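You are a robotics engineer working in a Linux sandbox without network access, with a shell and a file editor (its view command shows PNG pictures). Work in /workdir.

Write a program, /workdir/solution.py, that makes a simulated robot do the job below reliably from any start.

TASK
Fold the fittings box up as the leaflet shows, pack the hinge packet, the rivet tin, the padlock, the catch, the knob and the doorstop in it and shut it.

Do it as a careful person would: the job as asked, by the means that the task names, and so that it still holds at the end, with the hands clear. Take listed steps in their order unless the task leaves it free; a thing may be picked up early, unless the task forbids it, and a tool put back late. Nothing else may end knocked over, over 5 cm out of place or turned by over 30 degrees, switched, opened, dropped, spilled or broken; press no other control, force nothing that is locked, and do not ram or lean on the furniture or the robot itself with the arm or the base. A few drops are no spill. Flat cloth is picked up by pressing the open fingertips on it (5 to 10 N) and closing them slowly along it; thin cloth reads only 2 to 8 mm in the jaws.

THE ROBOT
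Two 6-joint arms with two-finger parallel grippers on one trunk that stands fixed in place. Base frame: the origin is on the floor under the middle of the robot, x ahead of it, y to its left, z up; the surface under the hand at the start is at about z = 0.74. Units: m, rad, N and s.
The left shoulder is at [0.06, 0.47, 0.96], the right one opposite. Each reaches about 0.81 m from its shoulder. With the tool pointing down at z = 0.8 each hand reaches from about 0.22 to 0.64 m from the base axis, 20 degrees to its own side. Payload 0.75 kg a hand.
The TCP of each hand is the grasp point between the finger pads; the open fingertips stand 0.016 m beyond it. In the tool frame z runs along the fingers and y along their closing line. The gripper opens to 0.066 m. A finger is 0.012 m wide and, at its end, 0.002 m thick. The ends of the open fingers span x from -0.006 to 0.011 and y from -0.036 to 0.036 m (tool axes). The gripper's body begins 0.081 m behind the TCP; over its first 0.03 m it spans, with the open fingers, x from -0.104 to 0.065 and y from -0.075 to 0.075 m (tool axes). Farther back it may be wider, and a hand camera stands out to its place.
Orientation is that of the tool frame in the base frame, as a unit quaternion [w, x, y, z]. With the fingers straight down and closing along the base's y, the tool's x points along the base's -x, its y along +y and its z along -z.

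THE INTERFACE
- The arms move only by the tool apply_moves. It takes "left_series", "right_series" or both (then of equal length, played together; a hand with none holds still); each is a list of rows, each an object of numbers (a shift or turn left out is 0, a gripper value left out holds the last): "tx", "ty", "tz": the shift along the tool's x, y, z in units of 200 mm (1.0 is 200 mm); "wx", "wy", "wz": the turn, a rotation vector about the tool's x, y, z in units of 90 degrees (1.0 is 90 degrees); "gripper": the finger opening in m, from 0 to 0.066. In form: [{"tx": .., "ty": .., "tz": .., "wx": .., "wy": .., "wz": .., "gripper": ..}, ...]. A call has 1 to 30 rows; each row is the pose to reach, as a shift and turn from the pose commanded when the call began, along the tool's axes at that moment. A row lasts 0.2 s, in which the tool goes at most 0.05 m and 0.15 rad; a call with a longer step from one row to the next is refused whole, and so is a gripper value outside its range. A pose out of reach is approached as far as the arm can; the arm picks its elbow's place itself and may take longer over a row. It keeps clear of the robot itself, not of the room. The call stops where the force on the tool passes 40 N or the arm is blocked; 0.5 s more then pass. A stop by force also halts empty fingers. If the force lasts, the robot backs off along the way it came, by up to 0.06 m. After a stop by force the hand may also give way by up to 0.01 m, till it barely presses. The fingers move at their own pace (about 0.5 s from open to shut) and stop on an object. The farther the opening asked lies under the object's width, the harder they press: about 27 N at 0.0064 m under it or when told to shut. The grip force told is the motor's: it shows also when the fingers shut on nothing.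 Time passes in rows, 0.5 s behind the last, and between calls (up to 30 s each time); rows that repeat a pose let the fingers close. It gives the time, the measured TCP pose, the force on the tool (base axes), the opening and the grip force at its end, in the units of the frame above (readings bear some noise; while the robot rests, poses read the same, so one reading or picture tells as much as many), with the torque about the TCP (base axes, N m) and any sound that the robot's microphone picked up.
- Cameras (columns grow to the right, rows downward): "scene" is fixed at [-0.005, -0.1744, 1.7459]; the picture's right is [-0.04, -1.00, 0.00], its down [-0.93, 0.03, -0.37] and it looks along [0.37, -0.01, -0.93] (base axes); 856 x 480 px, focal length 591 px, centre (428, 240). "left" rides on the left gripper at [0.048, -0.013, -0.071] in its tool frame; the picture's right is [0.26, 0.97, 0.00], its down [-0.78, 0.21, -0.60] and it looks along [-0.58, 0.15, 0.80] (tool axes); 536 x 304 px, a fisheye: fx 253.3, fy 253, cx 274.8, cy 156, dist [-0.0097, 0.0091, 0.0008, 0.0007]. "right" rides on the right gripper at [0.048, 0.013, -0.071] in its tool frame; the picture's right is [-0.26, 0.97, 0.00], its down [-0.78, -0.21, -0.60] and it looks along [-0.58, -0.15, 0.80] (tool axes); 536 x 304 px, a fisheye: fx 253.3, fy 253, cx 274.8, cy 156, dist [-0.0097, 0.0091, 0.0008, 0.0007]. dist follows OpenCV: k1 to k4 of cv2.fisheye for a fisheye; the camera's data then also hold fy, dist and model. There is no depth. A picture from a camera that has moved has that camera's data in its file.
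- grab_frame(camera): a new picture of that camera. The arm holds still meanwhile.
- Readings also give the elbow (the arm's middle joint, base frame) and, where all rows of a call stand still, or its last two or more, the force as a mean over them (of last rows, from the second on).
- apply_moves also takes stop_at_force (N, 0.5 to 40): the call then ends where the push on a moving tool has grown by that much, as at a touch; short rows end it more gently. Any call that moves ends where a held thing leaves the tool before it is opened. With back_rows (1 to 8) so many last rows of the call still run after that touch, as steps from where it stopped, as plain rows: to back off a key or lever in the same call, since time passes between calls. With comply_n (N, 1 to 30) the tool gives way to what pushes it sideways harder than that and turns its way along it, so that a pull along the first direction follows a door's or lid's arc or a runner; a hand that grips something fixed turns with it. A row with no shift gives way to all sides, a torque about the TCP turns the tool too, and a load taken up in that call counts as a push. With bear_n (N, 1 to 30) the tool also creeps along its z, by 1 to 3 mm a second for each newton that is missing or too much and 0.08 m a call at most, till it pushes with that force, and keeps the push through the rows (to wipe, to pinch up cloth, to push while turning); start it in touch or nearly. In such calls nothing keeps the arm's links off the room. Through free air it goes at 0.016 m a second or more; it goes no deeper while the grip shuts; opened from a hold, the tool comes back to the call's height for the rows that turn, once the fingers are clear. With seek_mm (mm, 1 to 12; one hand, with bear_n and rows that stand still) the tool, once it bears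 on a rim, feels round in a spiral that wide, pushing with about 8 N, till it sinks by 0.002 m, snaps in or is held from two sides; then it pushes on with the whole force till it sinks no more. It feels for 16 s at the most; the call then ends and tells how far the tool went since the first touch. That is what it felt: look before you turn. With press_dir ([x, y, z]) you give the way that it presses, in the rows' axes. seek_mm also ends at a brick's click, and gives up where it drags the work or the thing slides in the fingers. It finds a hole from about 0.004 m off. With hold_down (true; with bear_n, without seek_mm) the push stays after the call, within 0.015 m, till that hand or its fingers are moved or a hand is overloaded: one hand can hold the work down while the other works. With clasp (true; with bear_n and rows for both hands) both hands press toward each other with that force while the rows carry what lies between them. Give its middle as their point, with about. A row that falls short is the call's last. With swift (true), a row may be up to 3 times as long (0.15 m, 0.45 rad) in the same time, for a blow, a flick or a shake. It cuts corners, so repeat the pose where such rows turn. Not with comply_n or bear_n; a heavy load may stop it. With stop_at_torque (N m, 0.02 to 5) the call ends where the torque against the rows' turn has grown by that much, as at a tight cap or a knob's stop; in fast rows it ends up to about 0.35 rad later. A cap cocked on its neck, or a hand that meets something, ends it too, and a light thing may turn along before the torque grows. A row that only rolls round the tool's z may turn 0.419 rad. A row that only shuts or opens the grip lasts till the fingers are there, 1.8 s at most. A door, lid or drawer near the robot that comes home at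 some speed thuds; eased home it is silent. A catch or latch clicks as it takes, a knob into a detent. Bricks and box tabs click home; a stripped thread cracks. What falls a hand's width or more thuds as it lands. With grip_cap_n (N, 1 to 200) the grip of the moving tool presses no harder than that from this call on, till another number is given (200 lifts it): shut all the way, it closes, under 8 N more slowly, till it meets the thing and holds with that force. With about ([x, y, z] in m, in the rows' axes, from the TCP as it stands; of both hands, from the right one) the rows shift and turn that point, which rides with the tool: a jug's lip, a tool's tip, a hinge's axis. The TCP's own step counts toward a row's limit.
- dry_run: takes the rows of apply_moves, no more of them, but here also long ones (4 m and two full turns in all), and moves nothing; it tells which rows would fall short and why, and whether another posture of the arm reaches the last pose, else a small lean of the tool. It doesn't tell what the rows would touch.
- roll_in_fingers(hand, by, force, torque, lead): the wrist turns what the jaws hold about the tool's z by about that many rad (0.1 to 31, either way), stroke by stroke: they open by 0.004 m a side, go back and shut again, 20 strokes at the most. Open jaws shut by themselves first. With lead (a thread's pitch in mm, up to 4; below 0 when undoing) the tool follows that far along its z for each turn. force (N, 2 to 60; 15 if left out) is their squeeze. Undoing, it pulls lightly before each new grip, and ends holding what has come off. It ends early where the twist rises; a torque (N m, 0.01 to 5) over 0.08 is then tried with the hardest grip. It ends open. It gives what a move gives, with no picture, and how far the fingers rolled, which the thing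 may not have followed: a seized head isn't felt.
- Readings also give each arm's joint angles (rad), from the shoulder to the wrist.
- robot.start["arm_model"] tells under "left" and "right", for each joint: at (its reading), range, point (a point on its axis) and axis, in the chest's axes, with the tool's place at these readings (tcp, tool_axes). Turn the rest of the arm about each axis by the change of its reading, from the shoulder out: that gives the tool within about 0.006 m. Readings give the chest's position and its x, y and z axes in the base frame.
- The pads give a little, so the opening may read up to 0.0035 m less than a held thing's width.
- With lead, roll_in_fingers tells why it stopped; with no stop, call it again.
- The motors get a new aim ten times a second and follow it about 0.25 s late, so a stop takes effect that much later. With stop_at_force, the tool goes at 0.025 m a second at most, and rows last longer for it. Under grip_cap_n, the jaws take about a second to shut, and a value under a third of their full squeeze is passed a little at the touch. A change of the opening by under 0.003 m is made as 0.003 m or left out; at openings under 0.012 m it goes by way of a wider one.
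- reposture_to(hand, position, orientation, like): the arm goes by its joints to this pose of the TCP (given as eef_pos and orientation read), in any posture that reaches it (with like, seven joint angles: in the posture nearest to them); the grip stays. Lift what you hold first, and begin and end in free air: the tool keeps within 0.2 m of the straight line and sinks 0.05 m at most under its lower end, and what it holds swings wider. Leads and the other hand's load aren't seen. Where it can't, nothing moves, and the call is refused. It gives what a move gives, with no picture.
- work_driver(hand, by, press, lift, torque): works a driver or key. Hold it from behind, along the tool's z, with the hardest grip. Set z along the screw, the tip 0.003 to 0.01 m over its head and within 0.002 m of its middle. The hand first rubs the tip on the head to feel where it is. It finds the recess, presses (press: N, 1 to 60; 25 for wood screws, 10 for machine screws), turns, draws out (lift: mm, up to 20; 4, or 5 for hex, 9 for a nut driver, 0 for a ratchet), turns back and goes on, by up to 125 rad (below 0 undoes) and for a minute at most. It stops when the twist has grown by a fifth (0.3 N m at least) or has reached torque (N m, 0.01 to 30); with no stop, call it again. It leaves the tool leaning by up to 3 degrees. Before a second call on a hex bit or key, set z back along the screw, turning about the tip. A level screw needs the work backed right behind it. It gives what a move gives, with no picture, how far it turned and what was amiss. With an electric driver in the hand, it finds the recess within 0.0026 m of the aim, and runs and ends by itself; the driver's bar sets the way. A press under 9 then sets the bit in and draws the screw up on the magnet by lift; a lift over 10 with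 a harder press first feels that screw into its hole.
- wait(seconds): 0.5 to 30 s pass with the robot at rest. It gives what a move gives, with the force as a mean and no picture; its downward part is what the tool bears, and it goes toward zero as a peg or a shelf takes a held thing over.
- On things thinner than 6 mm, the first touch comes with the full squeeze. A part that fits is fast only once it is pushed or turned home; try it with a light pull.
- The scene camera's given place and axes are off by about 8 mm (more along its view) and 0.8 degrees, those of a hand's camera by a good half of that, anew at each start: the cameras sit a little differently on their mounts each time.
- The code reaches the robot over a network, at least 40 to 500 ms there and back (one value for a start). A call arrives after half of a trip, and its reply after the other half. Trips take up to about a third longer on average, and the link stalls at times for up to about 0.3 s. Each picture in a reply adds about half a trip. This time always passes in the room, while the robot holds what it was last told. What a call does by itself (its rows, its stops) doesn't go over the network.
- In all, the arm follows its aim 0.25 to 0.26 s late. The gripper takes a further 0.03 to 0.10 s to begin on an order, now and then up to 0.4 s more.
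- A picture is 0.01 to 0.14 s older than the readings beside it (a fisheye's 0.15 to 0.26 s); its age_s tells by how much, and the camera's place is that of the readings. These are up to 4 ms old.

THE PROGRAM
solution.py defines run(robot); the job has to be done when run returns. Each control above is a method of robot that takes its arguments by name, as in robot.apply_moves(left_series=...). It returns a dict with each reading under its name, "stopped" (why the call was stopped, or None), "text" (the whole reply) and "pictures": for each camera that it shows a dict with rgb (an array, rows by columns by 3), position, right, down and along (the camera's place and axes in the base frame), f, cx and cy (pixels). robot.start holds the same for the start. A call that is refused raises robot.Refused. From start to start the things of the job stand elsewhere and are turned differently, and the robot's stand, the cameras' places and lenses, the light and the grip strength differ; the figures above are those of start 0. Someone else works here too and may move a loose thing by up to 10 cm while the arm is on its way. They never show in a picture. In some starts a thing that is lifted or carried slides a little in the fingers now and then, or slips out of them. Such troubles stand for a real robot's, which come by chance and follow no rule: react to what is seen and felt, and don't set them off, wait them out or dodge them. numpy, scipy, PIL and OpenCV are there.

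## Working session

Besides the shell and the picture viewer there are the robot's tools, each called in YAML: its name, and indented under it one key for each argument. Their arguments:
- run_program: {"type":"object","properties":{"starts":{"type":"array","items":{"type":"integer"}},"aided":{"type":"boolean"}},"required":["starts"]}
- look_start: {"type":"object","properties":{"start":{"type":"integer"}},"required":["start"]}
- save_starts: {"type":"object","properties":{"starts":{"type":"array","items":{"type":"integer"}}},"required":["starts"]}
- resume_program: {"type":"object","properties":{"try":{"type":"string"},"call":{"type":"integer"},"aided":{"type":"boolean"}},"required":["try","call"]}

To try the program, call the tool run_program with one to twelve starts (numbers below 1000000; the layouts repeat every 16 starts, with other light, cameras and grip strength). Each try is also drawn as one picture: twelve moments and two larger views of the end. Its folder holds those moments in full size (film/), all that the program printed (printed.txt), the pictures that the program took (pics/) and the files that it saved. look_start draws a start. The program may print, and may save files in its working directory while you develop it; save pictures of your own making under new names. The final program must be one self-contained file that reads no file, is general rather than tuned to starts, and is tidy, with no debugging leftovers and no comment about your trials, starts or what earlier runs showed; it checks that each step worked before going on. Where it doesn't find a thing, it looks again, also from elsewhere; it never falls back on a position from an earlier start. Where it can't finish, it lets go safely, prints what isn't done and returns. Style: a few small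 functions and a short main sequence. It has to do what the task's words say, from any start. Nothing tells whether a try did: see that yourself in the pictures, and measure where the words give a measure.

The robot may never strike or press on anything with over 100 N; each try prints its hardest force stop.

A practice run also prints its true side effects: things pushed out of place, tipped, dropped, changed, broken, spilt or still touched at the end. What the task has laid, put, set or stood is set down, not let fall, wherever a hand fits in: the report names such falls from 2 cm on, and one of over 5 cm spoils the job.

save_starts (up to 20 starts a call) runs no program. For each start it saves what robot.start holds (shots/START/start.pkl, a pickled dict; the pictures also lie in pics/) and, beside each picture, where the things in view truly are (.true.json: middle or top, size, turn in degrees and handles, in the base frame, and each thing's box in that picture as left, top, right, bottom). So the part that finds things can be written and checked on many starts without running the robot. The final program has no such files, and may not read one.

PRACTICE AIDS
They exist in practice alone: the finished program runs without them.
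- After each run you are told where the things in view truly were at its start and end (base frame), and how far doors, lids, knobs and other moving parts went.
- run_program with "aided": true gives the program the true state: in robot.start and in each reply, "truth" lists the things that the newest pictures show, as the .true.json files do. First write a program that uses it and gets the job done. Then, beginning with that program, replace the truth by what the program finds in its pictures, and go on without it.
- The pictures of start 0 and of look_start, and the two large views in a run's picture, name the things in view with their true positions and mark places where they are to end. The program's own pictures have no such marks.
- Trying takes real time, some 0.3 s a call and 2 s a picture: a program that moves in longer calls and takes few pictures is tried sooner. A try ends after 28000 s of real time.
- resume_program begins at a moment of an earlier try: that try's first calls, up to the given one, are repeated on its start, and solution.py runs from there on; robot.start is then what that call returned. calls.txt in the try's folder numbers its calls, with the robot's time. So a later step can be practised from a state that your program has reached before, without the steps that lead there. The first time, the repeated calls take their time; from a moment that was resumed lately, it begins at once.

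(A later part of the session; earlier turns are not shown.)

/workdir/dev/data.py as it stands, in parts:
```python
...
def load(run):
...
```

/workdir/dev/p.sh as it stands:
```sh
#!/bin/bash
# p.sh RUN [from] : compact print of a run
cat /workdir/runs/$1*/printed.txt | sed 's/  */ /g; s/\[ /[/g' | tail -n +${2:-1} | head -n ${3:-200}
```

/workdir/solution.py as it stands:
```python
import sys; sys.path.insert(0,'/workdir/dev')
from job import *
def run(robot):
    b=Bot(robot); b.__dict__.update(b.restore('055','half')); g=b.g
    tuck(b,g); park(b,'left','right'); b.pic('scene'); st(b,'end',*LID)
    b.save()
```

View /workdir/tmp/a.png

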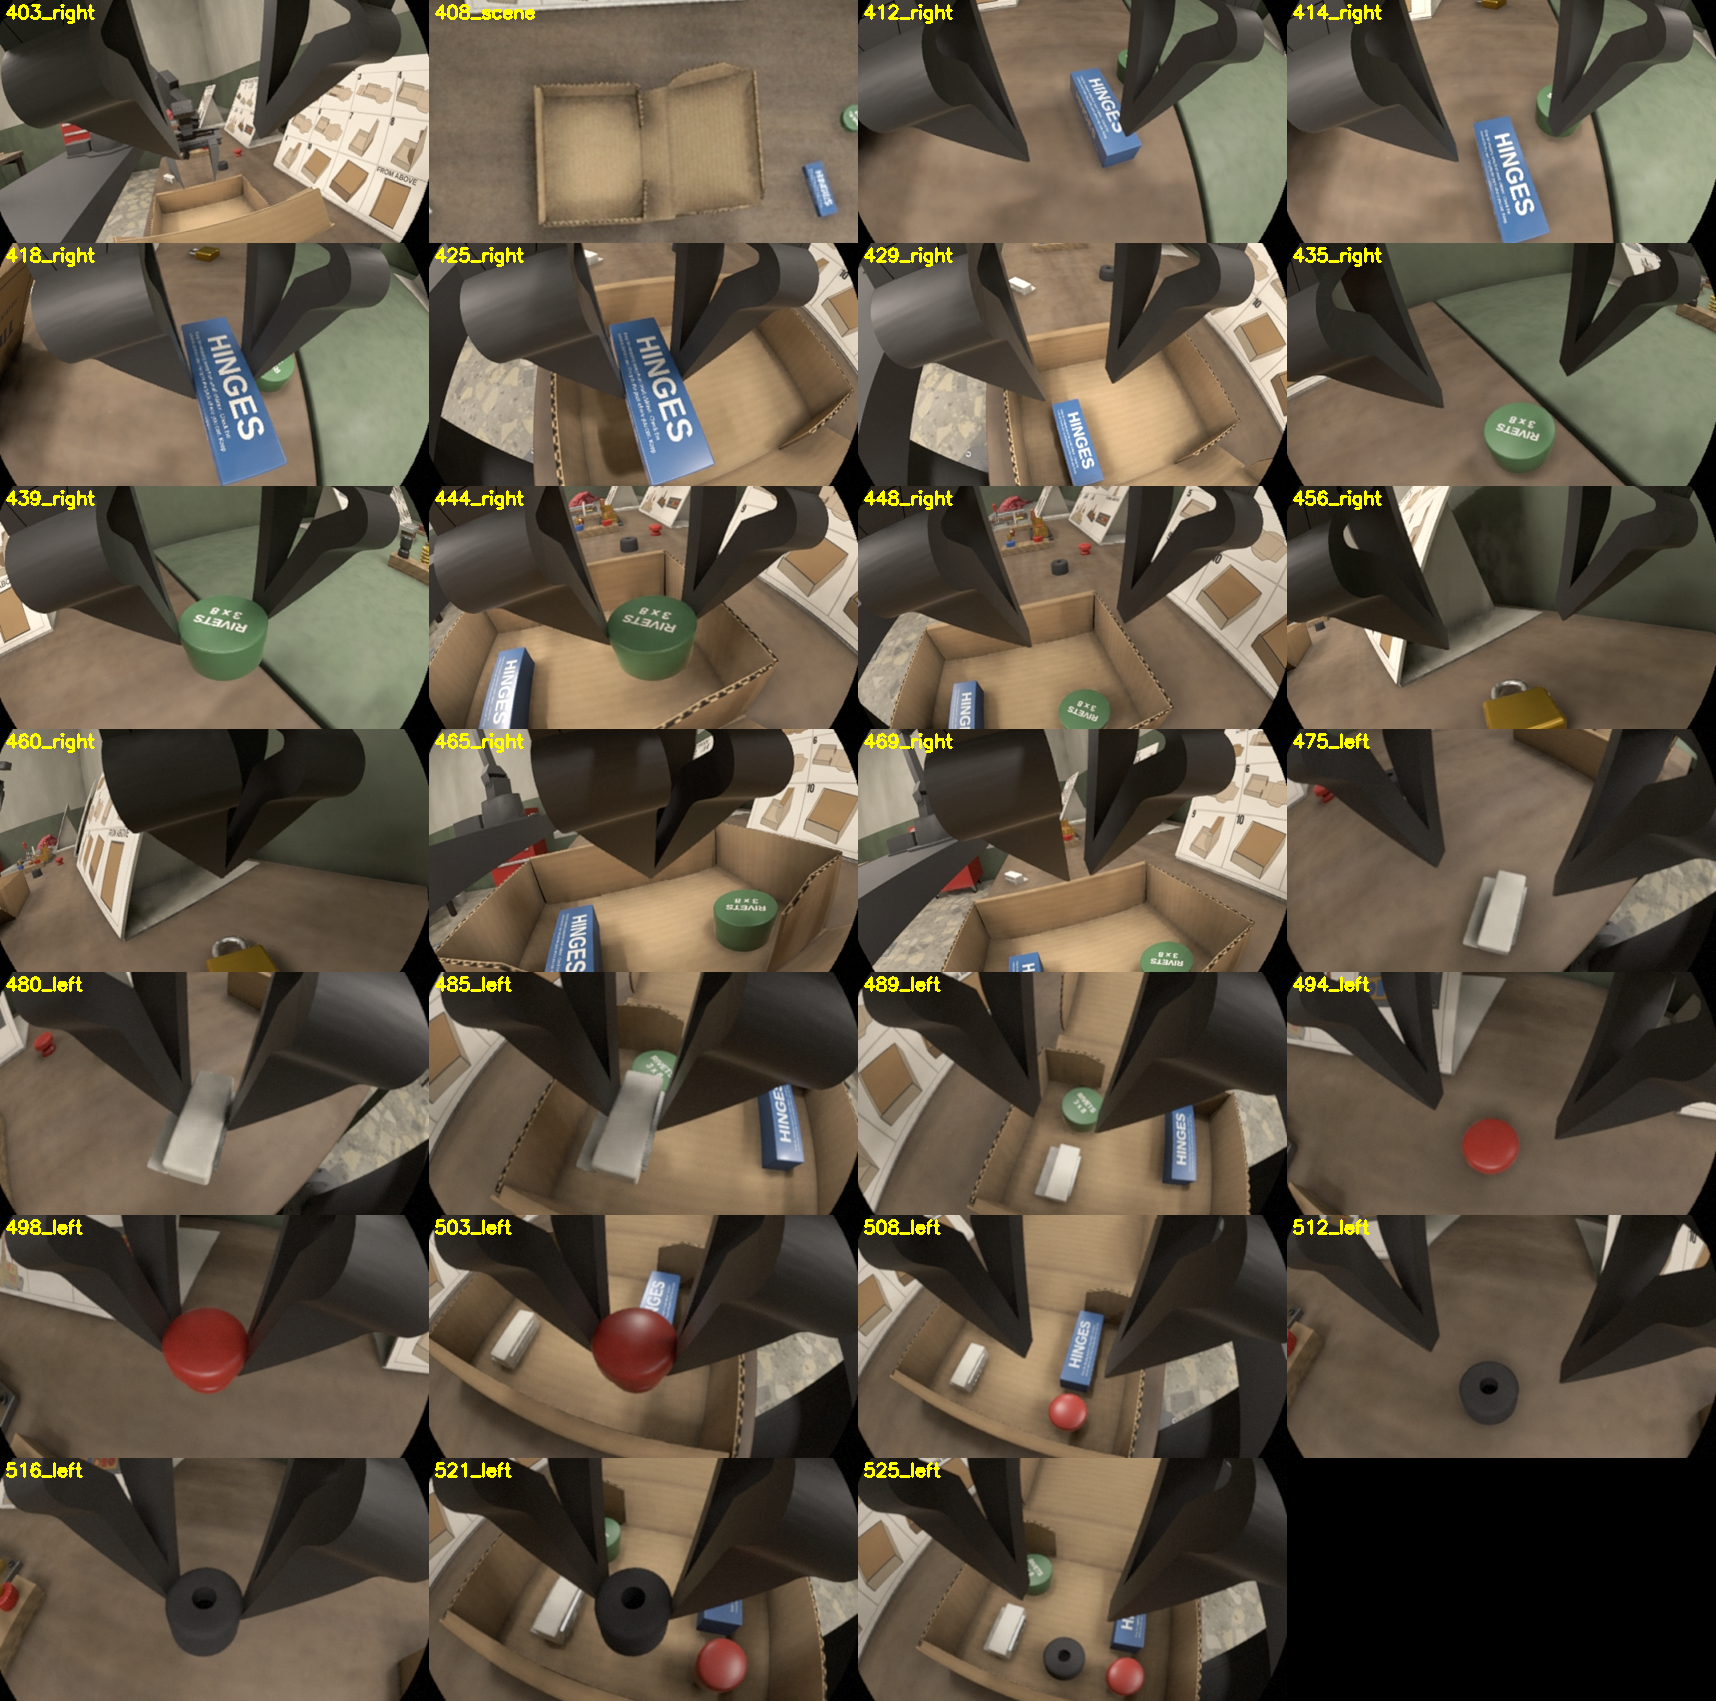

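```bash
cd /workdir; ls runs/010_start3 | head; cat runs/010_start3/solution.py 2>/dev/null | head -50; head -30 runs/010_start3/calls.txt; cat dev/reach.py; python3 - <<'E'
import pickle,numpy as np
import sys; sys.path.insert(0,'/workdir/dev')
am,log=pickle.load(open('/workdir/runs/010_start3/log.pkl','rb'))
for l in log:
    if l['tag']=='pic' and l['cam']!='scene':
        d=l[l['cam']]; z=d['R'][:,2]; x=d['R'][:,0]
        print(l['cam'],np.round((d['p']-[0.431,0.046,0.74])*1000),'az',round(np.degrees(np.arctan2(-x[1],-x[0]))),'lean',round(np.degrees(np.arccos(-z[2]))),np.round(d['q'],2))
E
grep -rh "!!" runs/0[3-5]*/printed.txt | sed 's/[0-9.-]\+/N/g' | sort | uniq -c | sort -rn | head -20
```

```text
calls.txt
film
film.png
log.pkl
pics
printed.txt
solution.py
import sys; sys.path.insert(0,'/workdir/dev')
from ctl import *
def run(robot):
    b=Bot(robot); rng=np.random.default_rng(int(robot.start['left_eef_pos'][0]*1e4))
    park={'left':(A(0.33,0.42,0.98),tool(-20,5)),'right':(A(0.33,-0.42,0.98),tool(20,5))}
    for h in park: b.rep(h,*park[h])
    b.pic('scene'); c,B=b.boxframe()
    for h,sg in(('left',1),('right',-1)):
        a=b.arm[h]; n=0
        b.movej({h:(c+A(-0.04,sg*0.13,0.10),tool(-sg*50,10),0.066)})
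        for g in(0.066,0.044,0.022,0):
            b.move({h:[a.aim+(g,)]},hold=3); b.pic(h)
        while n<12:
            tip=c+A(rng.uniform(-0.12,0.1),rng.uniform(-0.15,0.15),rng.uniform(0.05,0.12)); R=tool(-sg*rng.uniform(10,110),rng.uniform(0,50),rng.uniform(-90,90))
            q,e=a.kin.ik(tip-R@TIP,R); look=R@A(-0.58,0,0.8); hit=tip-look*(tip[2]+0.05-0.74)/look[2]
            if e>0 or q[4]<0.3 or q[2]<0.8 or abs(q[3])>1.7 or tip[0]<0.33 or tip[0]>0.53 or look[2]>-0.35 or np.linalg.norm(hit-c)>0.2 or (tip-R[:,2]*0.11)[0]<0.3: continue
            b.movej({h:(tip,R,0.066)},hold=1); b.pic(h); n+=1
        for R in (tool(-sg*60,25,0),tool(-sg*60,25,60)):
            b.movej({h:(c+A(-0.02,sg*0.1,0.07),R,0)}); b.move({h:[(c+A(-0.02,sg*0.1,0.017),R)]}); b.touch(h,far=0.03); b.pic(h); b.log[-1]['touch']=1
            b.move({h:[(c+A(-0.02,sg*0.1,0.07),R)]})
        b.movej({h:park[h]})
    b.save()
1 1.5 s reposture_to
2 3.3 s reposture_to
3 3.5 s grab_frame
4 6.5 s apply_moves
5 7.9 s apply_moves
6 8.1 s grab_frame
7 9.8 s apply_moves
8 10.0 s grab_frame
9 11.7 s apply_moves
10 11.9 s grab_frame
11 13.6 s apply_moves
12 13.8 s grab_frame
13 17.9 s apply_moves
14 18.1 s grab_frame
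15 24.5 s apply_moves
16 24.6 s grab_frame
17 27.4 s apply_moves
18 27.5 s grab_frame
19 29.1 s apply_moves
20 29.2 s grab_frame
21 30.8 s apply_moves
22 30.9 s grab_frame
23 35.7 s apply_moves
24 35.8 s grab_frame
25 41.8 s apply_moves
26 42.0 s grab_frame
27 43.7 s apply_moves
28 43.9 s grab_frame
29 47.7 s apply_moves
30 47.9 s grab_frame
import sys; sys.path.insert(0,'/workdir/dev')
from job import *
class D:
    ang={'far':80,'near':80}
    def P(s,u,v,z): return s.frame[0]+s.frame[1]@A(u,v,z)/1000
b=D()
def margin(h,g):
    k=Kin(h); q,e=k.ik(g[0]-g[1]@TIP,g[1]); w=np.linalg.norm(g[0]-g[1]@TIP-g[1][:,2]*HAND-k.S)
    return min((0.604-w)*1000-15,(1.221-q[1]-0.1)*300,(q[4]-0.25)*300,(3.05-abs(q[5])-0.1)*300,(3.05-abs(q[3]))*300)
def eargoals(name): return [ear_goal(b,name,e) for e in(0,45,90,115,140)]
def arc(H,end): return [H.at(b,t,d=8) for t in np.linspace(0,end,8)]
OPS={'far side':lambda:[('left',g) for g in arc(SIDES[0],135)]+[('right',G(b,(0,-10,3),HR))],
'near side':lambda:[('left',g) for g in arc(SIDES[1],135)]+[('right',G(b,(0,-10,3),HR))],
'front ears':lambda:[('left',g) for n in('far_fear','near_fear') for g in eargoals(n)]+[('right',G(b,(0,-55,3),HR))],
'back ears':lambda:[('right',g) for n in('far_bear','near_bear') for g in eargoals(n)]+[('left',G(b,(0,71,25),tool(0,10)))],
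'far wing':lambda:[('right',g) for g in arc(WINGS[0],160)]+[('left',G(b,(0,-185,3),HL))],
'near wing':lambda:[('right',g) for g in arc(WINGS[1],160)]+[('left',G(b,(0,-185,3),HL))],
'flap':lambda:[('right',g) for g in arc(FLAP,172)]+[('left',G(b,(0,-175,3),HL))],
'back':lambda:[('right',g) for g in arc(BACK,100)]+[('left',G(b,(0,71,25),tool(0,10)))],
'front':lambda:[('left',g) for g in arc(FRONT,100)]+[('right',G(b,(0,-55,3),HR))]}
ys=np.arange(-0.08,0.2,0.02); print(' '*17,*[f'{y:5.2f}' for y in ys])
for n,f in OPS.items():
    for x in(0.38,0.40):
        o=[]
        for y in ys: b.frame=A(x,y,.74),np.eye(3); o.append(min(margin(h,g) for h,g in f()))
        print(f'{n:12s}{x:5.2f}',*[f'{m:5.0f}' for m in o])
left [-44. 130. 116.] az -50 lean 10 [ 0.72  0.35  1.82  0.04  0.81 -0.19]
left [-43. 129. 116.] az -51 lean 10 [ 0.72  0.35  1.82  0.04  0.8  -0.19]
left [-43. 128. 116.] az -50 lean 10 [ 0.72  0.35  1.82  0.05  0.8  -0.19]
left [-43. 128. 116.] az -50 lean 10 [ 0.72  0.35  1.82  0.04  0.8  -0.19]
left [-29. -51. 129.] az 45 lean 7 [ 0.97  0.87  0.84 -0.07  1.33  1.76]
left [74. 66. 64.] az -113 lean 28 [ 0.57  0.73  1.41  0.5   0.68 -1.69]
left [-12.  31.  85.] az -62 lean 21 [ 0.88  0.58  1.58 -0.21  0.64 -0.03]
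left [ 21. 109.  84.] az -58 lean 19 [ 0.73  0.52  1.67 -0.22  0.66 -0.1 ]
left [ 25.  49. 119.] az -71 lean 13 [ 0.78  0.63  1.34 -0.06  0.96 -0.42]
left [-23. -11. 103.] az 48 lean 7 [ 0.9   0.76  1.14 -0.02  1.13  1.74]
left [ 37.  77. 107.] az -105 lean 1 [ 0.7   0.75  1.12  0.01  1.26 -1.14]
left [28. 65. 66.] az -85 lean 3 [ 0.72  0.81  1.17  0.05  1.14 -0.79]
left [ 62.  81. 123.] az -168 lean 1 [ 0.67  0.81  0.97  0.01  1.36 -2.28]
left [-79.  64. 123.] az -107 lean 7 [ 0.91  0.43  1.66 -0.06  0.94 -0.92]
left [ 37.  38. 129.] az 9 lean 5 [ 0.76  0.77  1.02 -0.    1.27  0.92]
left [-83. 144.  90.] az -41 lean 17 [ 0.8   0.26  2.11 -0.12  0.48  0.2 ]
left [-23. 107.  22.] az -60 lean 25 [ 0.67  0.56  1.93  0.58  0.28 -0.91]
left [-25. 109.  20.] az -122 lean 24 [ 0.67  0.56  1.94  0.57  0.28 -1.95]
right [ -43. -132.  117.] az 50 lean 10 [ 0.87  0.53  1.52 -0.    0.92 -0.01]
right [ -43. -131.  116.] az 50 lean 10 [ 0.87  0.53  1.51 -0.    0.92 -0.01]
right [ -42. -131.  116.] az 50 lean 10 [ 0.87  0.53  1.51 -0.    0.92 -0.01]
right [ -42. -130.  116.] az 50 lean 10 [ 0.87  0.53  1.51 -0.    0.92 -0.01]
right [-53. -36.  81.] az 15 lean 28 [0.93 0.67 1.46 0.28 0.57 0.41]
right [-20. -43.  97.] az -56 lean 36 [ 1.05  0.68  1.45 -0.66  0.58  2.45]
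right [ -45. -119.   83.] az 55 lean 22 [ 0.96  0.55  1.66 -0.35  0.64  0.28]
right [  3. -84. 124.] az 90 lean 16 [ 0.8   0.71  1.17  0.2   1.04 -0.86]
right [ -57. -116.   66.] az 36 lean 27 [ 1.    0.54  1.76 -0.51  0.48  0.8 ]
right [ -54. -129.  127.] az 138 lean 12 [ 0.85  0.49  1.54  0.1   0.92 -1.6 ]
right [  65. -149.   87.] az 57 lean 17 [ 0.71  0.71  1.31 -0.05  0.82 -0.23]
right [-59. -76.  76.] az 15 lean 8 [ 0.99  0.75  1.25 -0.11  1.05  0.78]
right [ -34. -130.  129.] az 144 lean 2 [ 0.84  0.64  1.27  0.03  1.23 -1.69]
right [  2. -70.  98.] az 31 lean 8 [0.84 0.9  0.89 0.12 1.28 0.26]
right [-93.  60. 122.] az -20 lean 29 [ 1.19  0.84  0.99 -0.31  0.88  1.63]
right [ -62. -102.  102.] az 101 lean 9 [ 0.95  0.61  1.42 -0.08  0.97 -0.76]
right [ -23. -108.   23.] az 60 lean 25 [ 0.83  0.7   1.64  0.24  0.4  -0.42]
right [ -22. -108.   21.] az -3 lean 25 [0.83 0.7  1.64 0.24 0.38 0.64]
      7    !! stops so far: N, the hardest at N N
      5    !! stopped in row N (left hand): the held thing left the tool; the commanded pose is now the measured one
      4    !! stopped in row N (left hand): the force on the tool passed its limit at N N (the readings are from after the stop); the commanded pose is now the measured one
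      2    !! stopped in row N (right hand): the force on the tool passed its limit at N N (the readings are from after the stop); the commanded pose is now the measured one
      2    !! heard: click, click
      1    !! stopped in row N (right hand): the force on the tool passed its limit at N N (the readings are from after the stop) (hand on the other arm); the commanded pose is now the measured one
```

```bash
cd /workdir; for r in 030 031 034 035 044 045 046 049 051 055; do echo "=== $r"; tail -n +3 runs/${r}_*/solution.py; done; dev/p.sh 031; dev/p.sh 034; dev/p.sh 044
```

```text
=== 030
def run(robot):
    b=Bot(robot); b.loadcal()
    for h in PARK: b.rep(h,*PARK[h])
    see(b,'scene')
    drag(b,'right',(0,-5),HR,0.40,0.08); see(b,'right'); st(b,'placed')
    g=hold(b,'right',(0,-5),HR); see(b,'right'); st(b,'held')
    for H in SIDES: crease(b,H,'left',g,133)
    b.ckpt('sides',frame=b.frame,ang=b.ang,g=g)
    b.move({'right':[g[:3]]}); g=hold(b,'right',(0,-55),HR); see(b,'right')
    for n in('near_fear','far_fear'): ear(b,n,'left')
    b.ckpt('ears',frame=b.frame,ang=b.ang,g=g)
    b.save()
=== 031
def run(robot):
    b=Bot(robot); b.loadcal()
    for h in PARK: b.rep(h,*PARK[h])
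    see(b,'scene')
    drag(b,'right',(0,-5),HR,0.40,0.08); see(b,'right'); st(b,'placed')
    g=hold(b,'right',(0,-5),HR); see(b,'right'); st(b,'held')
    for H in SIDES: crease(b,H,'left',g,141)
    b.ckpt('sides',frame=b.frame,ang=b.ang,g=g)
    b.move({'right':[g[:3]]}); g=hold(b,'right',(0,-55),HR); see(b,'right')
    for n in('near_fear','far_fear'): ear(b,n,'left',142)
    b.ckpt('ears',frame=b.frame,ang=b.ang,g=g)
    crease(b,FRONT,'left',g,100,f=5,show=('top','inner','near','far','near_fear','far_fear'))
    b.ckpt('front',frame=b.frame,ang=b.ang,g=g)
    roll_over(b)
    b.ckpt('rolled',frame=b.frame,ang=b.ang,g=g)
    b.save()
=== 034
def run(robot):
    b=Bot(robot); b.__dict__.update(b.restore('031','sides')); g=b.g
    b.move({'right':[g[:3]]}); g=hold(b,'right',(0,-55),HR); see(b,'right')
    for n in('near_fear','far_fear'): ear(b,n,'left',130)
    for H in SIDES:
        b.ang[H.name]=60; over(b,left=H.at(b,60,dr=15)); bend(b,H,'left',96,dwell=1)
    b.ckpt('ears',frame=b.frame,ang=b.ang,g=g)
    crease(b,FRONT,'left',g,97,f=6,show=('top','inner','near','far','near_fear','far_fear'))
    b.ckpt('front',frame=b.frame,ang=b.ang,g=g)
    roll_over(b)
    b.ckpt('rolled',frame=b.frame,ang=b.ang,g=g)
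    b.save()
=== 035
def run(robot):
    b=Bot(robot); b.__dict__.update(b.restore('034','front')); g=b.g
    prefold(b,tilt=-33)
    b.ckpt('pre',frame=b.frame,ang=b.ang,g=g)
    roll_over(b)
    b.ckpt('rolled',frame=b.frame,ang=b.ang,g=g)
    b.save()
=== 044
def run(robot):
    b=Bot(robot); b.__dict__.update(b.restore('035','pre')); g=b.g
    roll_over(b)
    b.move({'right':[g[:3]]}); park(b,'right'); see(b,'left'); carry(b,0.395,0.115); let_go(b,'left'); see(b,'left')
    R=tool(-90,15)
    over(b,left=G(b,(0,68,65),R,0.02)); b.move({'left':[G(b,(0,68,60),R,0.02)]}); b.settle(['left']); see(b,'left')
    b.move({'left':[G(b,(0,68,53),R,0.02),G(b,(0,68,53),R,0.02,F=(0,0,-12))]},hold=2,step=0.003); st(b,'press',*ROLL); rise(b,'left'); see(b,'left'); st(b,'rest',*ROLL)
    b.ckpt('rolled',frame=b.frame,ang=b.ang,g=g)
    g=hold(b,'left',(0,-178),HL,w=0.04); see(b,'left')
    for H in WINGS:
        b.ang[H.name]=0; crease(b,H,'right',g,150)
    b.ckpt('wings',frame=b.frame,ang=b.ang,g=g)
    b.ang['flap']=0; crease(b,FLAP,'right',g,125)
    b.ckpt('flap',frame=b.frame,ang=b.ang,g=g)
    b.save()
=== 045
def run(robot):
    b=Bot(robot); b.__dict__.update(b.restore('044','wings')); g=b.g
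    park(b,'right'); b.move({'left':[g[:3]]}); g=hold(b,'left',(0,-163),HL,w=0.04); see(b,'left')
    b.ang['flap']=0; crease(b,FLAP,'right',g,125)
    b.ckpt('flap',frame=b.frame,ang=b.ang,g=g)
    park(b,'right'); drag(b,'left',None,None,0.39,0.03,g=g,N=17); see(b,'left')
    g=hold(b,'left',(0,69),HL,z=55,fv=-3); see(b,'left')
    for n in('near_bear','far_bear'): ear(b,n,'right',146)
    b.ckpt('bears',frame=b.frame,ang=b.ang,g=g)
    for i in range(3):
        if b.ang['back']+0.73*b.ang['lid']<6: pry(b,BACK,'right',g,6,36); st(b,'set',*LID)
    b.ckpt('pried',frame=b.frame,ang=b.ang,g=g)
    raise_lid(b)
    b.ckpt('up',frame=b.frame,ang=b.ang,g=g)
    b.save()
=== 046
def run(robot):
    b=Bot(robot); b.__dict__.update(b.restore('045','bears')); g=b.g
    lift_lid(b)
    b.ckpt('lifted',frame=b.frame,ang=b.ang,g=g)
    raise_lid(b); b.wait(4); b.move({'right':[lid_goal(b,t) for t in(80,65,50)]+[lid_goal(b,46,off=40)]}); rise(b,'right',z=0.96); see(b,'left','right'); st(b,'rest',*LID)
    b.ckpt('up',frame=b.frame,ang=b.ang,g=g)
    b.move({'left':[g[:3]]}); park(b,'left')
    for n,az,lean in(('hinge packet',16,15),('rivet tin',30,20),('padlock',63,28)): pack(b,n,az,lean)
    over(b,z=0.96,right=PARK['right'])
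    for n,az,lean in(('catch',-53,10),('knob',-20,10),('doorstop',-20,10)): pack(b,n,az,lean)
    b.ckpt('packed',frame=b.frame,ang=b.ang,g=g)
    b.save()
=== 049
def run(robot):
    b=Bot(robot); b.__dict__.update(b.restore('046','up')); g=b.g
    b.move({'left':[g[:3]]}); park(b,'left'); over(b,z=0.96,right=PARK['right']+(OPEN,)); b.pic('scene')
    for n in('hinge packet','rivet tin','padlock'): pack(b,n)
    over(b,z=0.96,right=PARK['right']+(OPEN,))
    for n in('catch','knob','doorstop'): pack(b,n)
    b.ckpt('packed',frame=b.frame,ang=b.ang,g=g)
    b.save()
=== 051
def run(robot):
    b=Bot(robot); b.__dict__.update(b.restore('044','rolled'))
    for H,u,dwell in zip(WINGS,(-30,30),(0,5)):
        g=hold(b,'left',(u,-178),HL,w=0.04); see(b,'left'); b.ang[H.name]=0
        for i in range(4):
            if b.ang[H.name]<9: pry(b,H,'right',g)
        flat(b,H,'right',dwell=dwell); park(b,'right'); b.move({'left':[g[:3]]})
    g=hold(b,'left',(0,-163),HL,w=0.04); see(b,'left'); b.ang['flap']=0
    for i in range(4):
        if b.ang['flap']<9: pry(b,FLAP,'right',g)
    b.ckpt('wings',frame=b.frame,ang=b.ang,g=g)
    b.save()
=== 055
def run(robot):
    b=Bot(robot); b.__dict__.update(b.restore('051','wings')); g=b.g
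    flat(b,FLAP,'right',end=112,dwell=3,N=0)
    park(b,'right'); drag(b,'left',None,None,0.39,0.03,g=g[:3]+(-8*Z,),N=8); see(b,'left')
    g=hold(b,'left',(0,69),HL,z=55,fv=-3,w=0.04); see(b,'left')
    for n in('near_bear','far_bear'): ear(b,n,'right',146)
    lift_lid(b)
    b.ckpt('lifted',frame=b.frame,ang=b.ang,g=g)
    raise_lid(b)
    b.move({'right':[lid_goal(b,90,t,f=1.5) for t in(10,20,30,40,50,62)]},step=0.015); b.pic('left'); st(b,50,*LID)
    b.ckpt('half',frame=b.frame,ang=b.ang,g=g)
    tuck(b,g); park(b,'left','right'); b.pic('scene'); st(b,'end',*LID)
    b.save()
calibration of start 3
dragged t14 box 401,79,0,179/0 l[-72 340 235] e[-2 0 -5] F[5 -1 0] r[-3 0 4] e[0 -4 -1] F[-3 -14 14]
placed t16 box 401,78,0,180/0 l[-72 342 235] e[-1 0 -5] F[5 0 0] r[-3 -2 22] e[0 -3 -4] F[7 10 -8]
held t21 box 401,78,0,180/0 l[-73 342 235] e[-2 0 -5] F[4 0 0] r[-1 -4 3] e[-1 -3 -2] F[-3 -1 24]
in t32 box 400,78,0,180/0 far=3 l[111 15 9] e[-4 4 2] F[32 -10 -6] r[-1 -4 4] e[-1 -3 -2] F[-9 -4 24]
pried t34 box 399,79,0,-180/0 far=12 l[68 -6 34] e[-36 -17 -6] F[10 -7 -3] r[-2 -4 4] e[-2 -3 -2] F[-4 1 22]
set t35 box 399,78,0,-180/0 far=12 l[119 11 53] e[1 0 4] F[-15 9 2] r[0 -4 3] e[-2 -3 -2] F[2 5 22]
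bent t41 box 399,78,0,-180/0 far=138 l[54 12 35] e[-1 1 0] F[8 -3 10] r[0 -4 3] e[-2 -3 -2] F[2 5 24]
bent t48 box 399,78,0,-180/0 far=140 l[53 12 33] e[-3 1 -1] F[2 0 9] r[0 -4 3] e[-2 -3 -2] F[1 4 24]
rest t51 box 399,78,0,-180/0 far=82 l[82 11 100] e[0 -1 -2] F[0 -2 -7] r[-1 -5 3] e[-3 -3 -2] F[2 3 24]
in t62 box 398,77,0,-180/0 near=0 l[-117 14 1] e[-2 3 -4] F[-20 12 7] r[-1 -5 4] e[-3 -4 -2] F[12 10 20]
pried t64 box 399,76,0,-179/0 near=69 l[-83 14 44] e[20 4 6] F[-5 1 -5] r[-1 -6 3] e[-3 -5 -2] F[8 7 22]
 near -3 call 44
set t65 box 399,76,0,-179/0 near=33 l[-115 15 49] e[1 0 1] F[6 -10 -7] r[-1 -5 3] e[-3 -5 -2] F[0 -1 22]
 near -14 call 47
bent t70 box 399,76,0,-179/0 near=140 l[-51 12 38] e[4 1 4] F[-9 9 16] r[0 -5 3] e[-2 -6 -2] F[0 0 19]
bent t79 box 399,76,0,-179/0 near=142 l[-57 11 30] e[-2 0 -3] F[-4 8 10] r[0 -5 3] e[-2 -6 -2] F[-1 -1 22]
rest t82 box 399,76,0,-179/0 near=84 l[-89 7 98] e[-7 -4 -3] F[1 0 -7] r[0 -5 3] e[-2 -6 -2] F[0 0 21]
CKPT sides call 54
ear t111 box 398,76,0,-179/0 near_fear=136 near=69 l[-74 31 26] e[0 -1 2] F[0 -2 -6] r[0 -56 3] e[0 -4 -2] F[2 4 22]
rest t116 box 398,75,0,-179/0 near_fear=79 near=71 l[-48 79 102] e[4 4 2] F[0 -1 -6] r[1 -55 3] e[0 -4 -2] F[2 4 24]
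ear t136 box 398,75,0,-179/0 far_fear=141 far=73 l[75 32 25] e[1 0 0] F[-5 6 2] r[0 -55 3] e[-1 -5 -2] F[2 3 25]
rest t141 box 398,75,0,-179/0 far_fear=83 far=74 l[53 76 98] e[-1 2 -2] F[2 0 -6] r[0 -55 3] e[-1 -5 -2] F[2 5 24]
CKPT ears call 83
in t147 box 398,75,0,-179/0 front=0 l[5 148 4] e[1 1 -1] F[-4 7 4] r[0 -55 3] e[-1 -5 -2] F[2 -2 23]
pried t150 box 398,75,0,-179/0 front=0 l[-1 110 77] e[-5 -13 4] F[0 1 -7] r[0 -55 3] e[-1 -5 -2] F[-1 -3 23]
set t151 box 398,75,0,-179/0 front=0 l[5 136 83] e[0 1 1] F[9 -7 -6] r[0 -55 3] e[-1 -5 -2] F[-3 -4 27]
in t159 box 398,75,0,-179/0 front=0 l[4 147 4] e[-1 0 -1] F[-8 11 8] r[0 -55 3] e[-1 -5 -2] F[-5 -8 24]
pried t162 box 398,74,0,-179/0 front=30 l[4 116 76] e[-1 -7 2] F[-1 5 -6] r[0 -55 3] e[-1 -5 -2] F[5 3 22]
set t163 box 398,74,0,-179/0 front=9 l[4 135 84] e[0 -1 1] F[9 -8 -6] r[0 -54 3] e[-1 -5 -2] F[1 2 25]
in t169 box 398,74,0,-179/0 front=8 l[4 143 4] e[-1 -4 -1] F[-8 12 6] r[0 -54 4] e[-1 -5 -2] F[-5 -9 24]
pried t172 box 398,74,2,-179/2 front=38 l[1 113 74] e[-3 -10 0] F[3 0 -9] r[0 -54 4] e[-1 -5 -2] F[-1 -4 24]
set t173 box 398,74,0,-179/0 front=14 l[3 134 83] e[-1 -1 0] F[8 -6 -6] r[0 -54 4] e[-1 -5 -2] F[-1 -2 26]
bent t179 box 398,74,0,-179/0 front=94 top=9 inner=6 near=71 far=74 near_fear=79 far_fear=102 l[6 31 107] e[1 -1 1] F[0 4 6] r[0 -54 3] e[-1 -5 -2] F[-1 -2 27]
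bent t186 box 398,74,0,-179/0 front=94 top=9 inner=6 near=71 far=74 near_fear=79 far_fear=103 l[5 30 106] e[1 -2 0] F[-2 3 5] r[0 -55 3] e[-1 -5 -2] F[0 -1 28]
rest t190 box 398,74,0,-179/0 front=52 top=3 inner=1 near=71 far=73 near_fear=79 far_fear=83 l[7 118 156] e[2 1 1] F[1 -1 -7] r[0 -55 3] e[-1 -5 -2] F[0 0 27]
CKPT front call 120
Traceback (most recent call last):
 File "solution.py", line 16, in run
 roll_over(b)
 ~~~~~~~~~^^^
 File "/workdir/dev/job.py", line 79, in roll_over
 g=at(f,rho,back=20); b.movej({'left':raised(g,0.05)}); b.move({'left':[g]})
 ~~~~~~~^^^^^^^^^^^^^^^^^^^^^^^^^
 File "/workdir/dev/ctl.py", line 94, in movej
 return s.play({h:[s.arm[h].stepq(q0+d*min(1,i/n))+(s.arm[h].grip,) for i in range(1,n+1+hold)] for h,(q0,d) in Q.items()})
 ~~~~~~^^^^^^^^^^^^^^^^^^^^^^^^^^^^^^^^^^^^^^^^^^^^^^^^^^^^^^^^^^^^^^^^^^^^^^^^^^^^^^^^^^^^^^^^^^^^^^^^^^^^^^^^^^^^^
 File "/workdir/dev/ctl.py", line 108, in play
 r=s.take(s.r.apply_moves(**args,**kw),tag)
 ~~~~~~~~~~~~~~~^^^^^^^^^^^^^
Refused: -0.021666864870322697 is not a number from 0 to 0.066
ear t109 box 399,76,0,-179/0 near_fear=127 near=80 l[-63 35 27] e[1 -1 0] F[-3 6 2] r[-1 -56 3] e[-1 -4 -2] F[1 4 24]
rest t114 box 399,75,0,-179/0 near_fear=72 near=79 l[-47 85 102] e[4 3 2] F[1 0 -7] r[-1 -55 3] e[-1 -4 -2] F[1 3 24]
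ear t133 box 398,75,0,-179/0 far_fear=129 far=77 l[64 36 27] e[-1 0 -1] F[9 -7 -4] r[-1 -55 3] e[-1 -5 -2] F[2 3 25]
rest t138 box 398,75,0,-179/0 far_fear=75 far=76 l[52 82 98] e[-1 1 -2] F[0 -1 -7] r[0 -55 3] e[-1 -5 -2] F[1 3 24]
bent t146 box 397,75,0,-179/0 far=92 l[65 11 53] e[0 0 -1] F[-8 5 1] r[-1 -55 3] e[-2 -5 -2] F[2 2 25]
bent t148 box 397,75,0,-179/0 far=92 l[64 12 53] e[-1 1 0] F[-8 6 1] r[-1 -55 3] e[-2 -5 -2] F[0 3 26]
rest t151 box 397,75,0,-179/0 far=82 l[102 12 98] e[-1 1 -3] F[1 -2 -5] r[0 -55 3] e[-2 -5 -2] F[1 2 25]
bent t162 box 397,75,0,-179/0 near=92 l[-68 11 52] e[-3 0 0] F[0 -8 -2] r[0 -55 3] e[-2 -5 -2] F[1 3 26]
bent t166 box 398,74,1,-179/1 near=92 l[-66 10 54] e[-1 -1 1] F[-9 5 -3] r[1 -56 3] e[-1 -6 -2] F[1 1 26]
rest t170 box 398,74,0,-179/0 near=84 l[-103 13 101] e[0 2 0] F[0 0 -7] r[0 -55 3] e[-1 -6 -2] F[1 1 26]
CKPT ears call 107
in t180 box 398,74,0,-179/0 front=-0 l[4 147 4] e[-1 0 -1] F[-7 13 8] r[0 -55 4] e[-1 -5 -2] F[3 -2 21]
pried t183 box 398,74,0,-179/0 front=1 l[-3 106 76] e[-7 -17 2] F[0 0 -8] r[0 -55 3] e[-1 -5 -2] F[4 0 25]
set t184 box 398,74,0,-179/0 front=1 l[6 135 83] e[1 0 0] F[9 -7 -6] r[0 -55 3] e[-1 -6 -2] F[-6 -6 27]
in t193 box 398,74,0,-179/0 front=0 l[4 147 4] e[0 0 -1] F[-8 13 7] r[1 -55 3] e[0 -5 -2] F[-3 -7 25]
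pried t195 box 398,74,0,-179/0 front=32 l[4 116 76] e[0 -7 3] F[2 5 -7] r[0 -55 3] e[-1 -5 -2] F[-3 -7 25]
set t196 box 398,74,0,-179/0 front=10 l[5 134 83] e[1 -1 0] F[9 -7 -5] r[0 -55 3] e[-1 -5 -2] F[5 5 25]
bent t203 box 398,74,0,-179/0 front=91 top=7 inner=6 near=84 far=76 near_fear=72 far_fear=92 l[6 34 107] e[1 -1 1] F[-7 8 4] r[0 -55 3] e[-1 -6 -2] F[4 4 25]
bent t210 box 398,74,0,-179/0 front=91 top=6 inner=5 near=84 far=76 near_fear=72 far_fear=91 l[4 36 108] e[0 0 1] F[8 -4 -6] r[0 -55 3] e[-1 -6 -2] F[3 3 25]
rest t214 box 398,73,0,-179/0 front=50 top=1 inner=1 near=75 far=76 near_fear=76 far_fear=76 l[6 123 155] e[2 3 0] F[0 -2 -7] r[0 -54 3] e[-1 -6 -2] F[3 3 26]
CKPT front call 137
40 t220 box 398,73,0,-179/0 front=96 top=13 inner=10 near=75 far=76 near_fear=111 far_fear=111 l[4 86 75] e[0 5 -2] F[-7 10 4] r[0 -54 3] e[-1 -6 -2] F[1 2 26]
70 t222 box 398,73,0,-179/0 front=98 top=39 inner=12 near=75 far=76 near_fear=125 far_fear=122 l[6 66 61] e[1 4 -2] F[-6 7 7] r[0 -55 3] e[-1 -6 -2] F[2 2 26]
90 t223 box 398,73,0,-179/0 front=100 top=50 inner=14 near=75 far=76 near_fear=131 far_fear=130 l[6 59 55] e[2 2 3] F[-10 12 17] r[1 -55 3] e[-1 -7 -2] F[2 2 26]
 !! stops so far: 1, the hardest at 40 N
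 !! stopped in row 2 (left hand): the force on the tool passed its limit at 40 N (the readings are from after the stop); the commanded pose is now the measured one
Traceback (most recent call last):
 File "solution.py", line 12, in run
 roll_over(b)
 ~~~~~~~~~^^^
 File "/workdir/dev/job.py", line 82, in roll_over
 b.move({'left':[at(90,t,3) for t in T]},step=0.01); b.pic('right'); st(b,T[-1],*names)
 ~~~~~~^^^^^^^^^^^^^^^^^^^^^^^^^^^^^^^^^^^^^^^^^^^^
 File "/workdir/dev/ctl.py", line 85, in move
 return s.play(seq,**kw)
 ~~~~~~^^^^^^^^^^
 File "/workdir/dev/ctl.py", line 112, in play
 if r['stopped'] or 'out of reach' in r['text']: s.save(); raise RuntimeError('stopped')
 ^^^^^^^^^^^^^^^^^^^^^^^^^^^^^
RuntimeError: stopped
85 t243 box 398,73,0,-179/0 front=79 top=68 inner=5 near_fear=97 far_fear=96 l[4 81 60] e[0 0 0] F[-6 7 6] r[0 -55 3] e[-1 -6 -2] F[1 1 26]
112 t244 box 398,73,0,-179/0 front=83 top=92 inner=10 near_fear=96 far_fear=97 l[4 72 40] e[0 -2 1] F[-5 5 6] r[0 -55 3] e[-1 -6 -2] F[1 1 26]
112 t246 box 398,73,0,-179/0 front=81 top=83 inner=32 near_fear=89 far_fear=90 l[8 58 35] e[4 4 2] F[-6 7 11] r[0 -55 3] e[-1 -6 -2] F[1 2 26]
 !! stopped in row 3 (left hand): the held thing left the tool; the commanded pose is now the measured one
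150 t249 box 398,74,0,-179/0 front=88 top=94 inner=51 near_fear=90 far_fear=90 l[7 61 22] e[2 -1 2] F[-3 2 0] r[0 -54 4] e[-1 -6 -2] F[-6 -6 21]
 near -5 call 160
low t250 box 398,74,0,-179/0 front=89 top=96 inner=49 near_fear=90 far_fear=90 l[11 59 19] e[6 0 9] F[-9 12 6] r[0 -54 3] e[-1 -6 -2] F[-5 -6 22]
shut t253 box 399,73,1,-179/1 front=89 top=82 inner=84 near_fear=90 far_fear=90 l[12 66 21] e[7 -5 10] F[7 -7 -5] r[1 -54 3] e[-1 -6 -2] F[-5 -7 24]
0.0165
 !! stopped in row 3 (left hand): the held thing left the tool; the commanded pose is now the measured one
shut t260 box 396,75,1,-178/0 front=90 top=73 inner=99 near_fear=90 far_fear=90 l[8 71 34] e[4 0 7] F[6 -5 -1] r[-1 -53 3] e[-2 -5 -2] F[7 8 17]
0.0112
slid t264 box 396,75,0,-178/0 front=89 top=73 inner=98 near_fear=90 far_fear=90 l[8 70 23] e[4 -1 7] F[1 0 14] r[-1 -54 3] e[-2 -5 -2] F[6 7 16]
held t265 box 397,74,1,-179/0 front=90 top=70 inner=110 near_fear=90 far_fear=90 l[9 71 24] e[5 0 7] F[0 2 -2] r[-1 -54 3] e[-2 -6 -2] F[5 5 18]
carried t278 box 389,117,1,180/0 front=90 top=72 inner=109 l[11 71 23] e[1 0 6] F[-2 0 22] r[-59 -538 244] e[0 -1 4] F[7 1 0]
 !! heard: click, click
press t291 box 389,118,3,180/2 front=90 top=82 inner=97 near=89 far=89 near_fear=90 far_fear=90 l[0 64 54] e[0 0 0] F[5 -3 18] r[-60 -540 244] e[-1 -2 4] F[4 1 -1]
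rest t292 box 386,122,1,-180/0 front=90 top=83 inner=96 near=89 far=89 near_fear=90 far_fear=90 l[3 60 102] e[0 0 2] F[0 -1 -7] r[-57 -544 244] e[-1 -2 4] F[4 1 0]
CKPT rolled call 190
in t308 box 387,122,1,179/0 far_wing=1 l[-3 -182 6] e[-3 1 0] F[-9 3 17] r[98 -206 6] e[-5 -5 0] F[26 10 -8]
pried t310 box 388,121,1,179/0 far_wing=13 l[-5 -183 6] e[-5 0 0] F[-9 3 17] r[55 -185 29] e[-38 16 -5] F[7 6 -2]
set t312 box 388,122,1,179/0 far_wing=13 l[-4 -182 6] e[-5 0 0] F[-2 -1 18] r[107 -199 46] e[0 0 2] F[-14 -8 3]
bent t318 box 388,122,1,179/0 far_wing=163 l[-4 -181 6] e[-5 0 0] F[1 -3 17] r[46 -202 18] e[-10 -1 -8] F[4 3 6]
bent t326 box 387,122,1,179/0 far_wing=130 l[-4 -181 6] e[-5 0 0] F[0 -3 19] r[59 -202 29] e[4 -1 3] F[4 3 -4]
rest t330 box 387,122,1,179/0 far_wing=84 l[-3 -181 6] e[-5 0 0] F[1 -4 18] r[73 -198 101] e[1 3 8] F[1 1 -6]
in t342 box 389,125,1,179/0 near_wing=3 l[-1 -179 5] e[-4 3 0] F[11 -8 18] r[-103 -200 5] e[0 0 0] F[-14 -8 1]
pried t344 box 390,126,1,179/0 near_wing=66 l[0 -178 5] e[-3 4 0] F[4 -2 18] r[-78 -201 40] e[16 -1 6] F[-5 2 -5]
 near -7 call 227
set t346 box 390,126,1,179/0 near_wing=31 l[-3 -182 5] e[-2 4 0] F[-3 6 19] r[-109 -202 45] e[-1 2 3] F[4 10 -7]
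 near -13 call 231
bent t351 box 390,126,1,180/0 near_wing=151 l[0 -182 6] e[0 4 0] F[-3 5 16] r[-50 -204 23] e[4 -4 -2] F[-5 -7 8]
bent t360 box 391,126,1,180/0 near_wing=142 l[0 -182 6] e[0 4 0] F[-3 3 16] r[-55 -201 25] e[-1 -1 1] F[2 4 -2]
 near -4 call 235
 near -15 call 236
rest t363 box 391,126,1,180/0 near_wing=82 l[-4 -182 6] e[1 4 0] F[-1 -1 16] r[-71 -197 102] e[4 2 8] F[1 0 -7]
CKPT wings call 237
 near -9 call 238
 near -9 call 242
 near -4 call 243
 near -4 call 244
 near -6 call 245
in t377 box 387,128,1,-180/0 flap=0 l[-6 -184 7] e[-1 1 1] F[0 5 10] r[-7 -241 12] e[-12 32 7] F[-5 -4 2]
 near -26 call 249
pried t379 box 386,127,0,-180/0 flap=0 l[-8 -187 7] e[-3 -1 1] F[6 -6 8] r[-12 -244 26] e[-17 20 -7] F[1 -2 -18]
 near -34 call 250
set t380 box 385,129,1,-180/0 flap=0 l[-4 -187 6] e[-5 1 0] F[1 -5 14] r[12 -280 42] e[1 -1 0] F[8 8 -6]
 near -9 call 252
 near -14 call 254
 near -4 call 257
in t388 box 384,131,1,-179/0 flap=1 l[-3 -187 6] e[-4 1 1] F[7 -2 8] r[9 -269 7] e[5 4 2] F[-6 -17 2]
 near -28 call 259
pried t390 box 383,133,1,-179/0 flap=8 l[-2 -186 6] e[-3 2 1] F[2 4 10] r[5 -260 29] e[1 4 -4] F[-1 -12 -14]
 near -34 call 260
set t391 box 383,134,1,-179/0 flap=8 l[-3 -191 6] e[-3 3 0] F[1 -3 15] r[4 -281 43] e[2 0 1] F[7 8 -7]
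 near -11 call 262
 near -4 call 263
 near -15 call 264
 near -6 call 265
 near -4 call 266
 near -12 call 267
 near -5 call 269
in t400 box 381,137,1,-178/0 flap=10 l[-2 -190 7] e[-2 4 1] F[1 6 12] r[4 -267 7] e[-1 6 2] F[-6 -17 4]
 near -30 call 271
pried t402 box 378,141,1,-177/0 flap=36 l[-3 -191 6] e[-2 3 1] F[-1 4 11] r[1 -257 27] e[-4 7 -6] F[4 -6 -15]
 near -36 call 272
set t403 box 378,142,1,-177/0 flap=14 l[-5 -198 6] e[-3 4 0] F[3 -7 15] r[-3 -287 39] e[-3 -3 -3] F[8 8 -8]
 near -20 call 274
 near -42 call 275
bent t408 box 372,151,1,-176/0 flap=67 l[-7 -196 6] e[-5 5 1] F[1 -3 19] r[-7 -239 18] e[-11 -8 -17] F[-1 -6 -2]
 near -24 call 276
 near -28 call 277
 near -29 call 278
 !! stops so far: 1, the hardest at 40 N
 !! stopped in row 1 (right hand): the force on the tool passed its limit at 40 N (the readings are from after the stop) (hand on the other arm); the commanded pose is now the measured one
Traceback (most recent call last):
 File "solution.py", line 15, in run
 b.ang['flap']=0; crease(b,FLAP,'right',g,125)
 ~~~~~~^^^^^^^^^^^^^^^^^^^^^^
 File "/workdir/dev/job.py", line 71, in crease
 bend(b,H,h,end,**kw)
 ~~~~^^^^^^^^^^^^^^^^
 File "/workdir/dev/job.py", line 66, in bend
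 b.move({h:[H.at(b,t,f=150/H.r*ramp(t,80,40),t=spring(H.L,t,H.r-d),d=d) for t in T]},step=0.015); st(b,'bent',H.name,*show); b.settle([h],tol=0.002); b.wait(dwell); st(b,'bent',H.name,*show)
 ~~~~~~~~^^^^^^^^^^^^^^^
 File "/workdir/dev/ctl.py", line 130, in settle
 s.play(seq,tag='settle')
 ~~~~~~^^^^^^^^^^^^^^^^^^
 File "/workdir/dev/ctl.py", line 118, in play
 if r['stopped'] or 'out of reach' in r['text']: s.save(); raise RuntimeError('stopped')
 ^^^^^^^^^^^^^^^^^^^^^^^^^^^^^
RuntimeError: stopped
```

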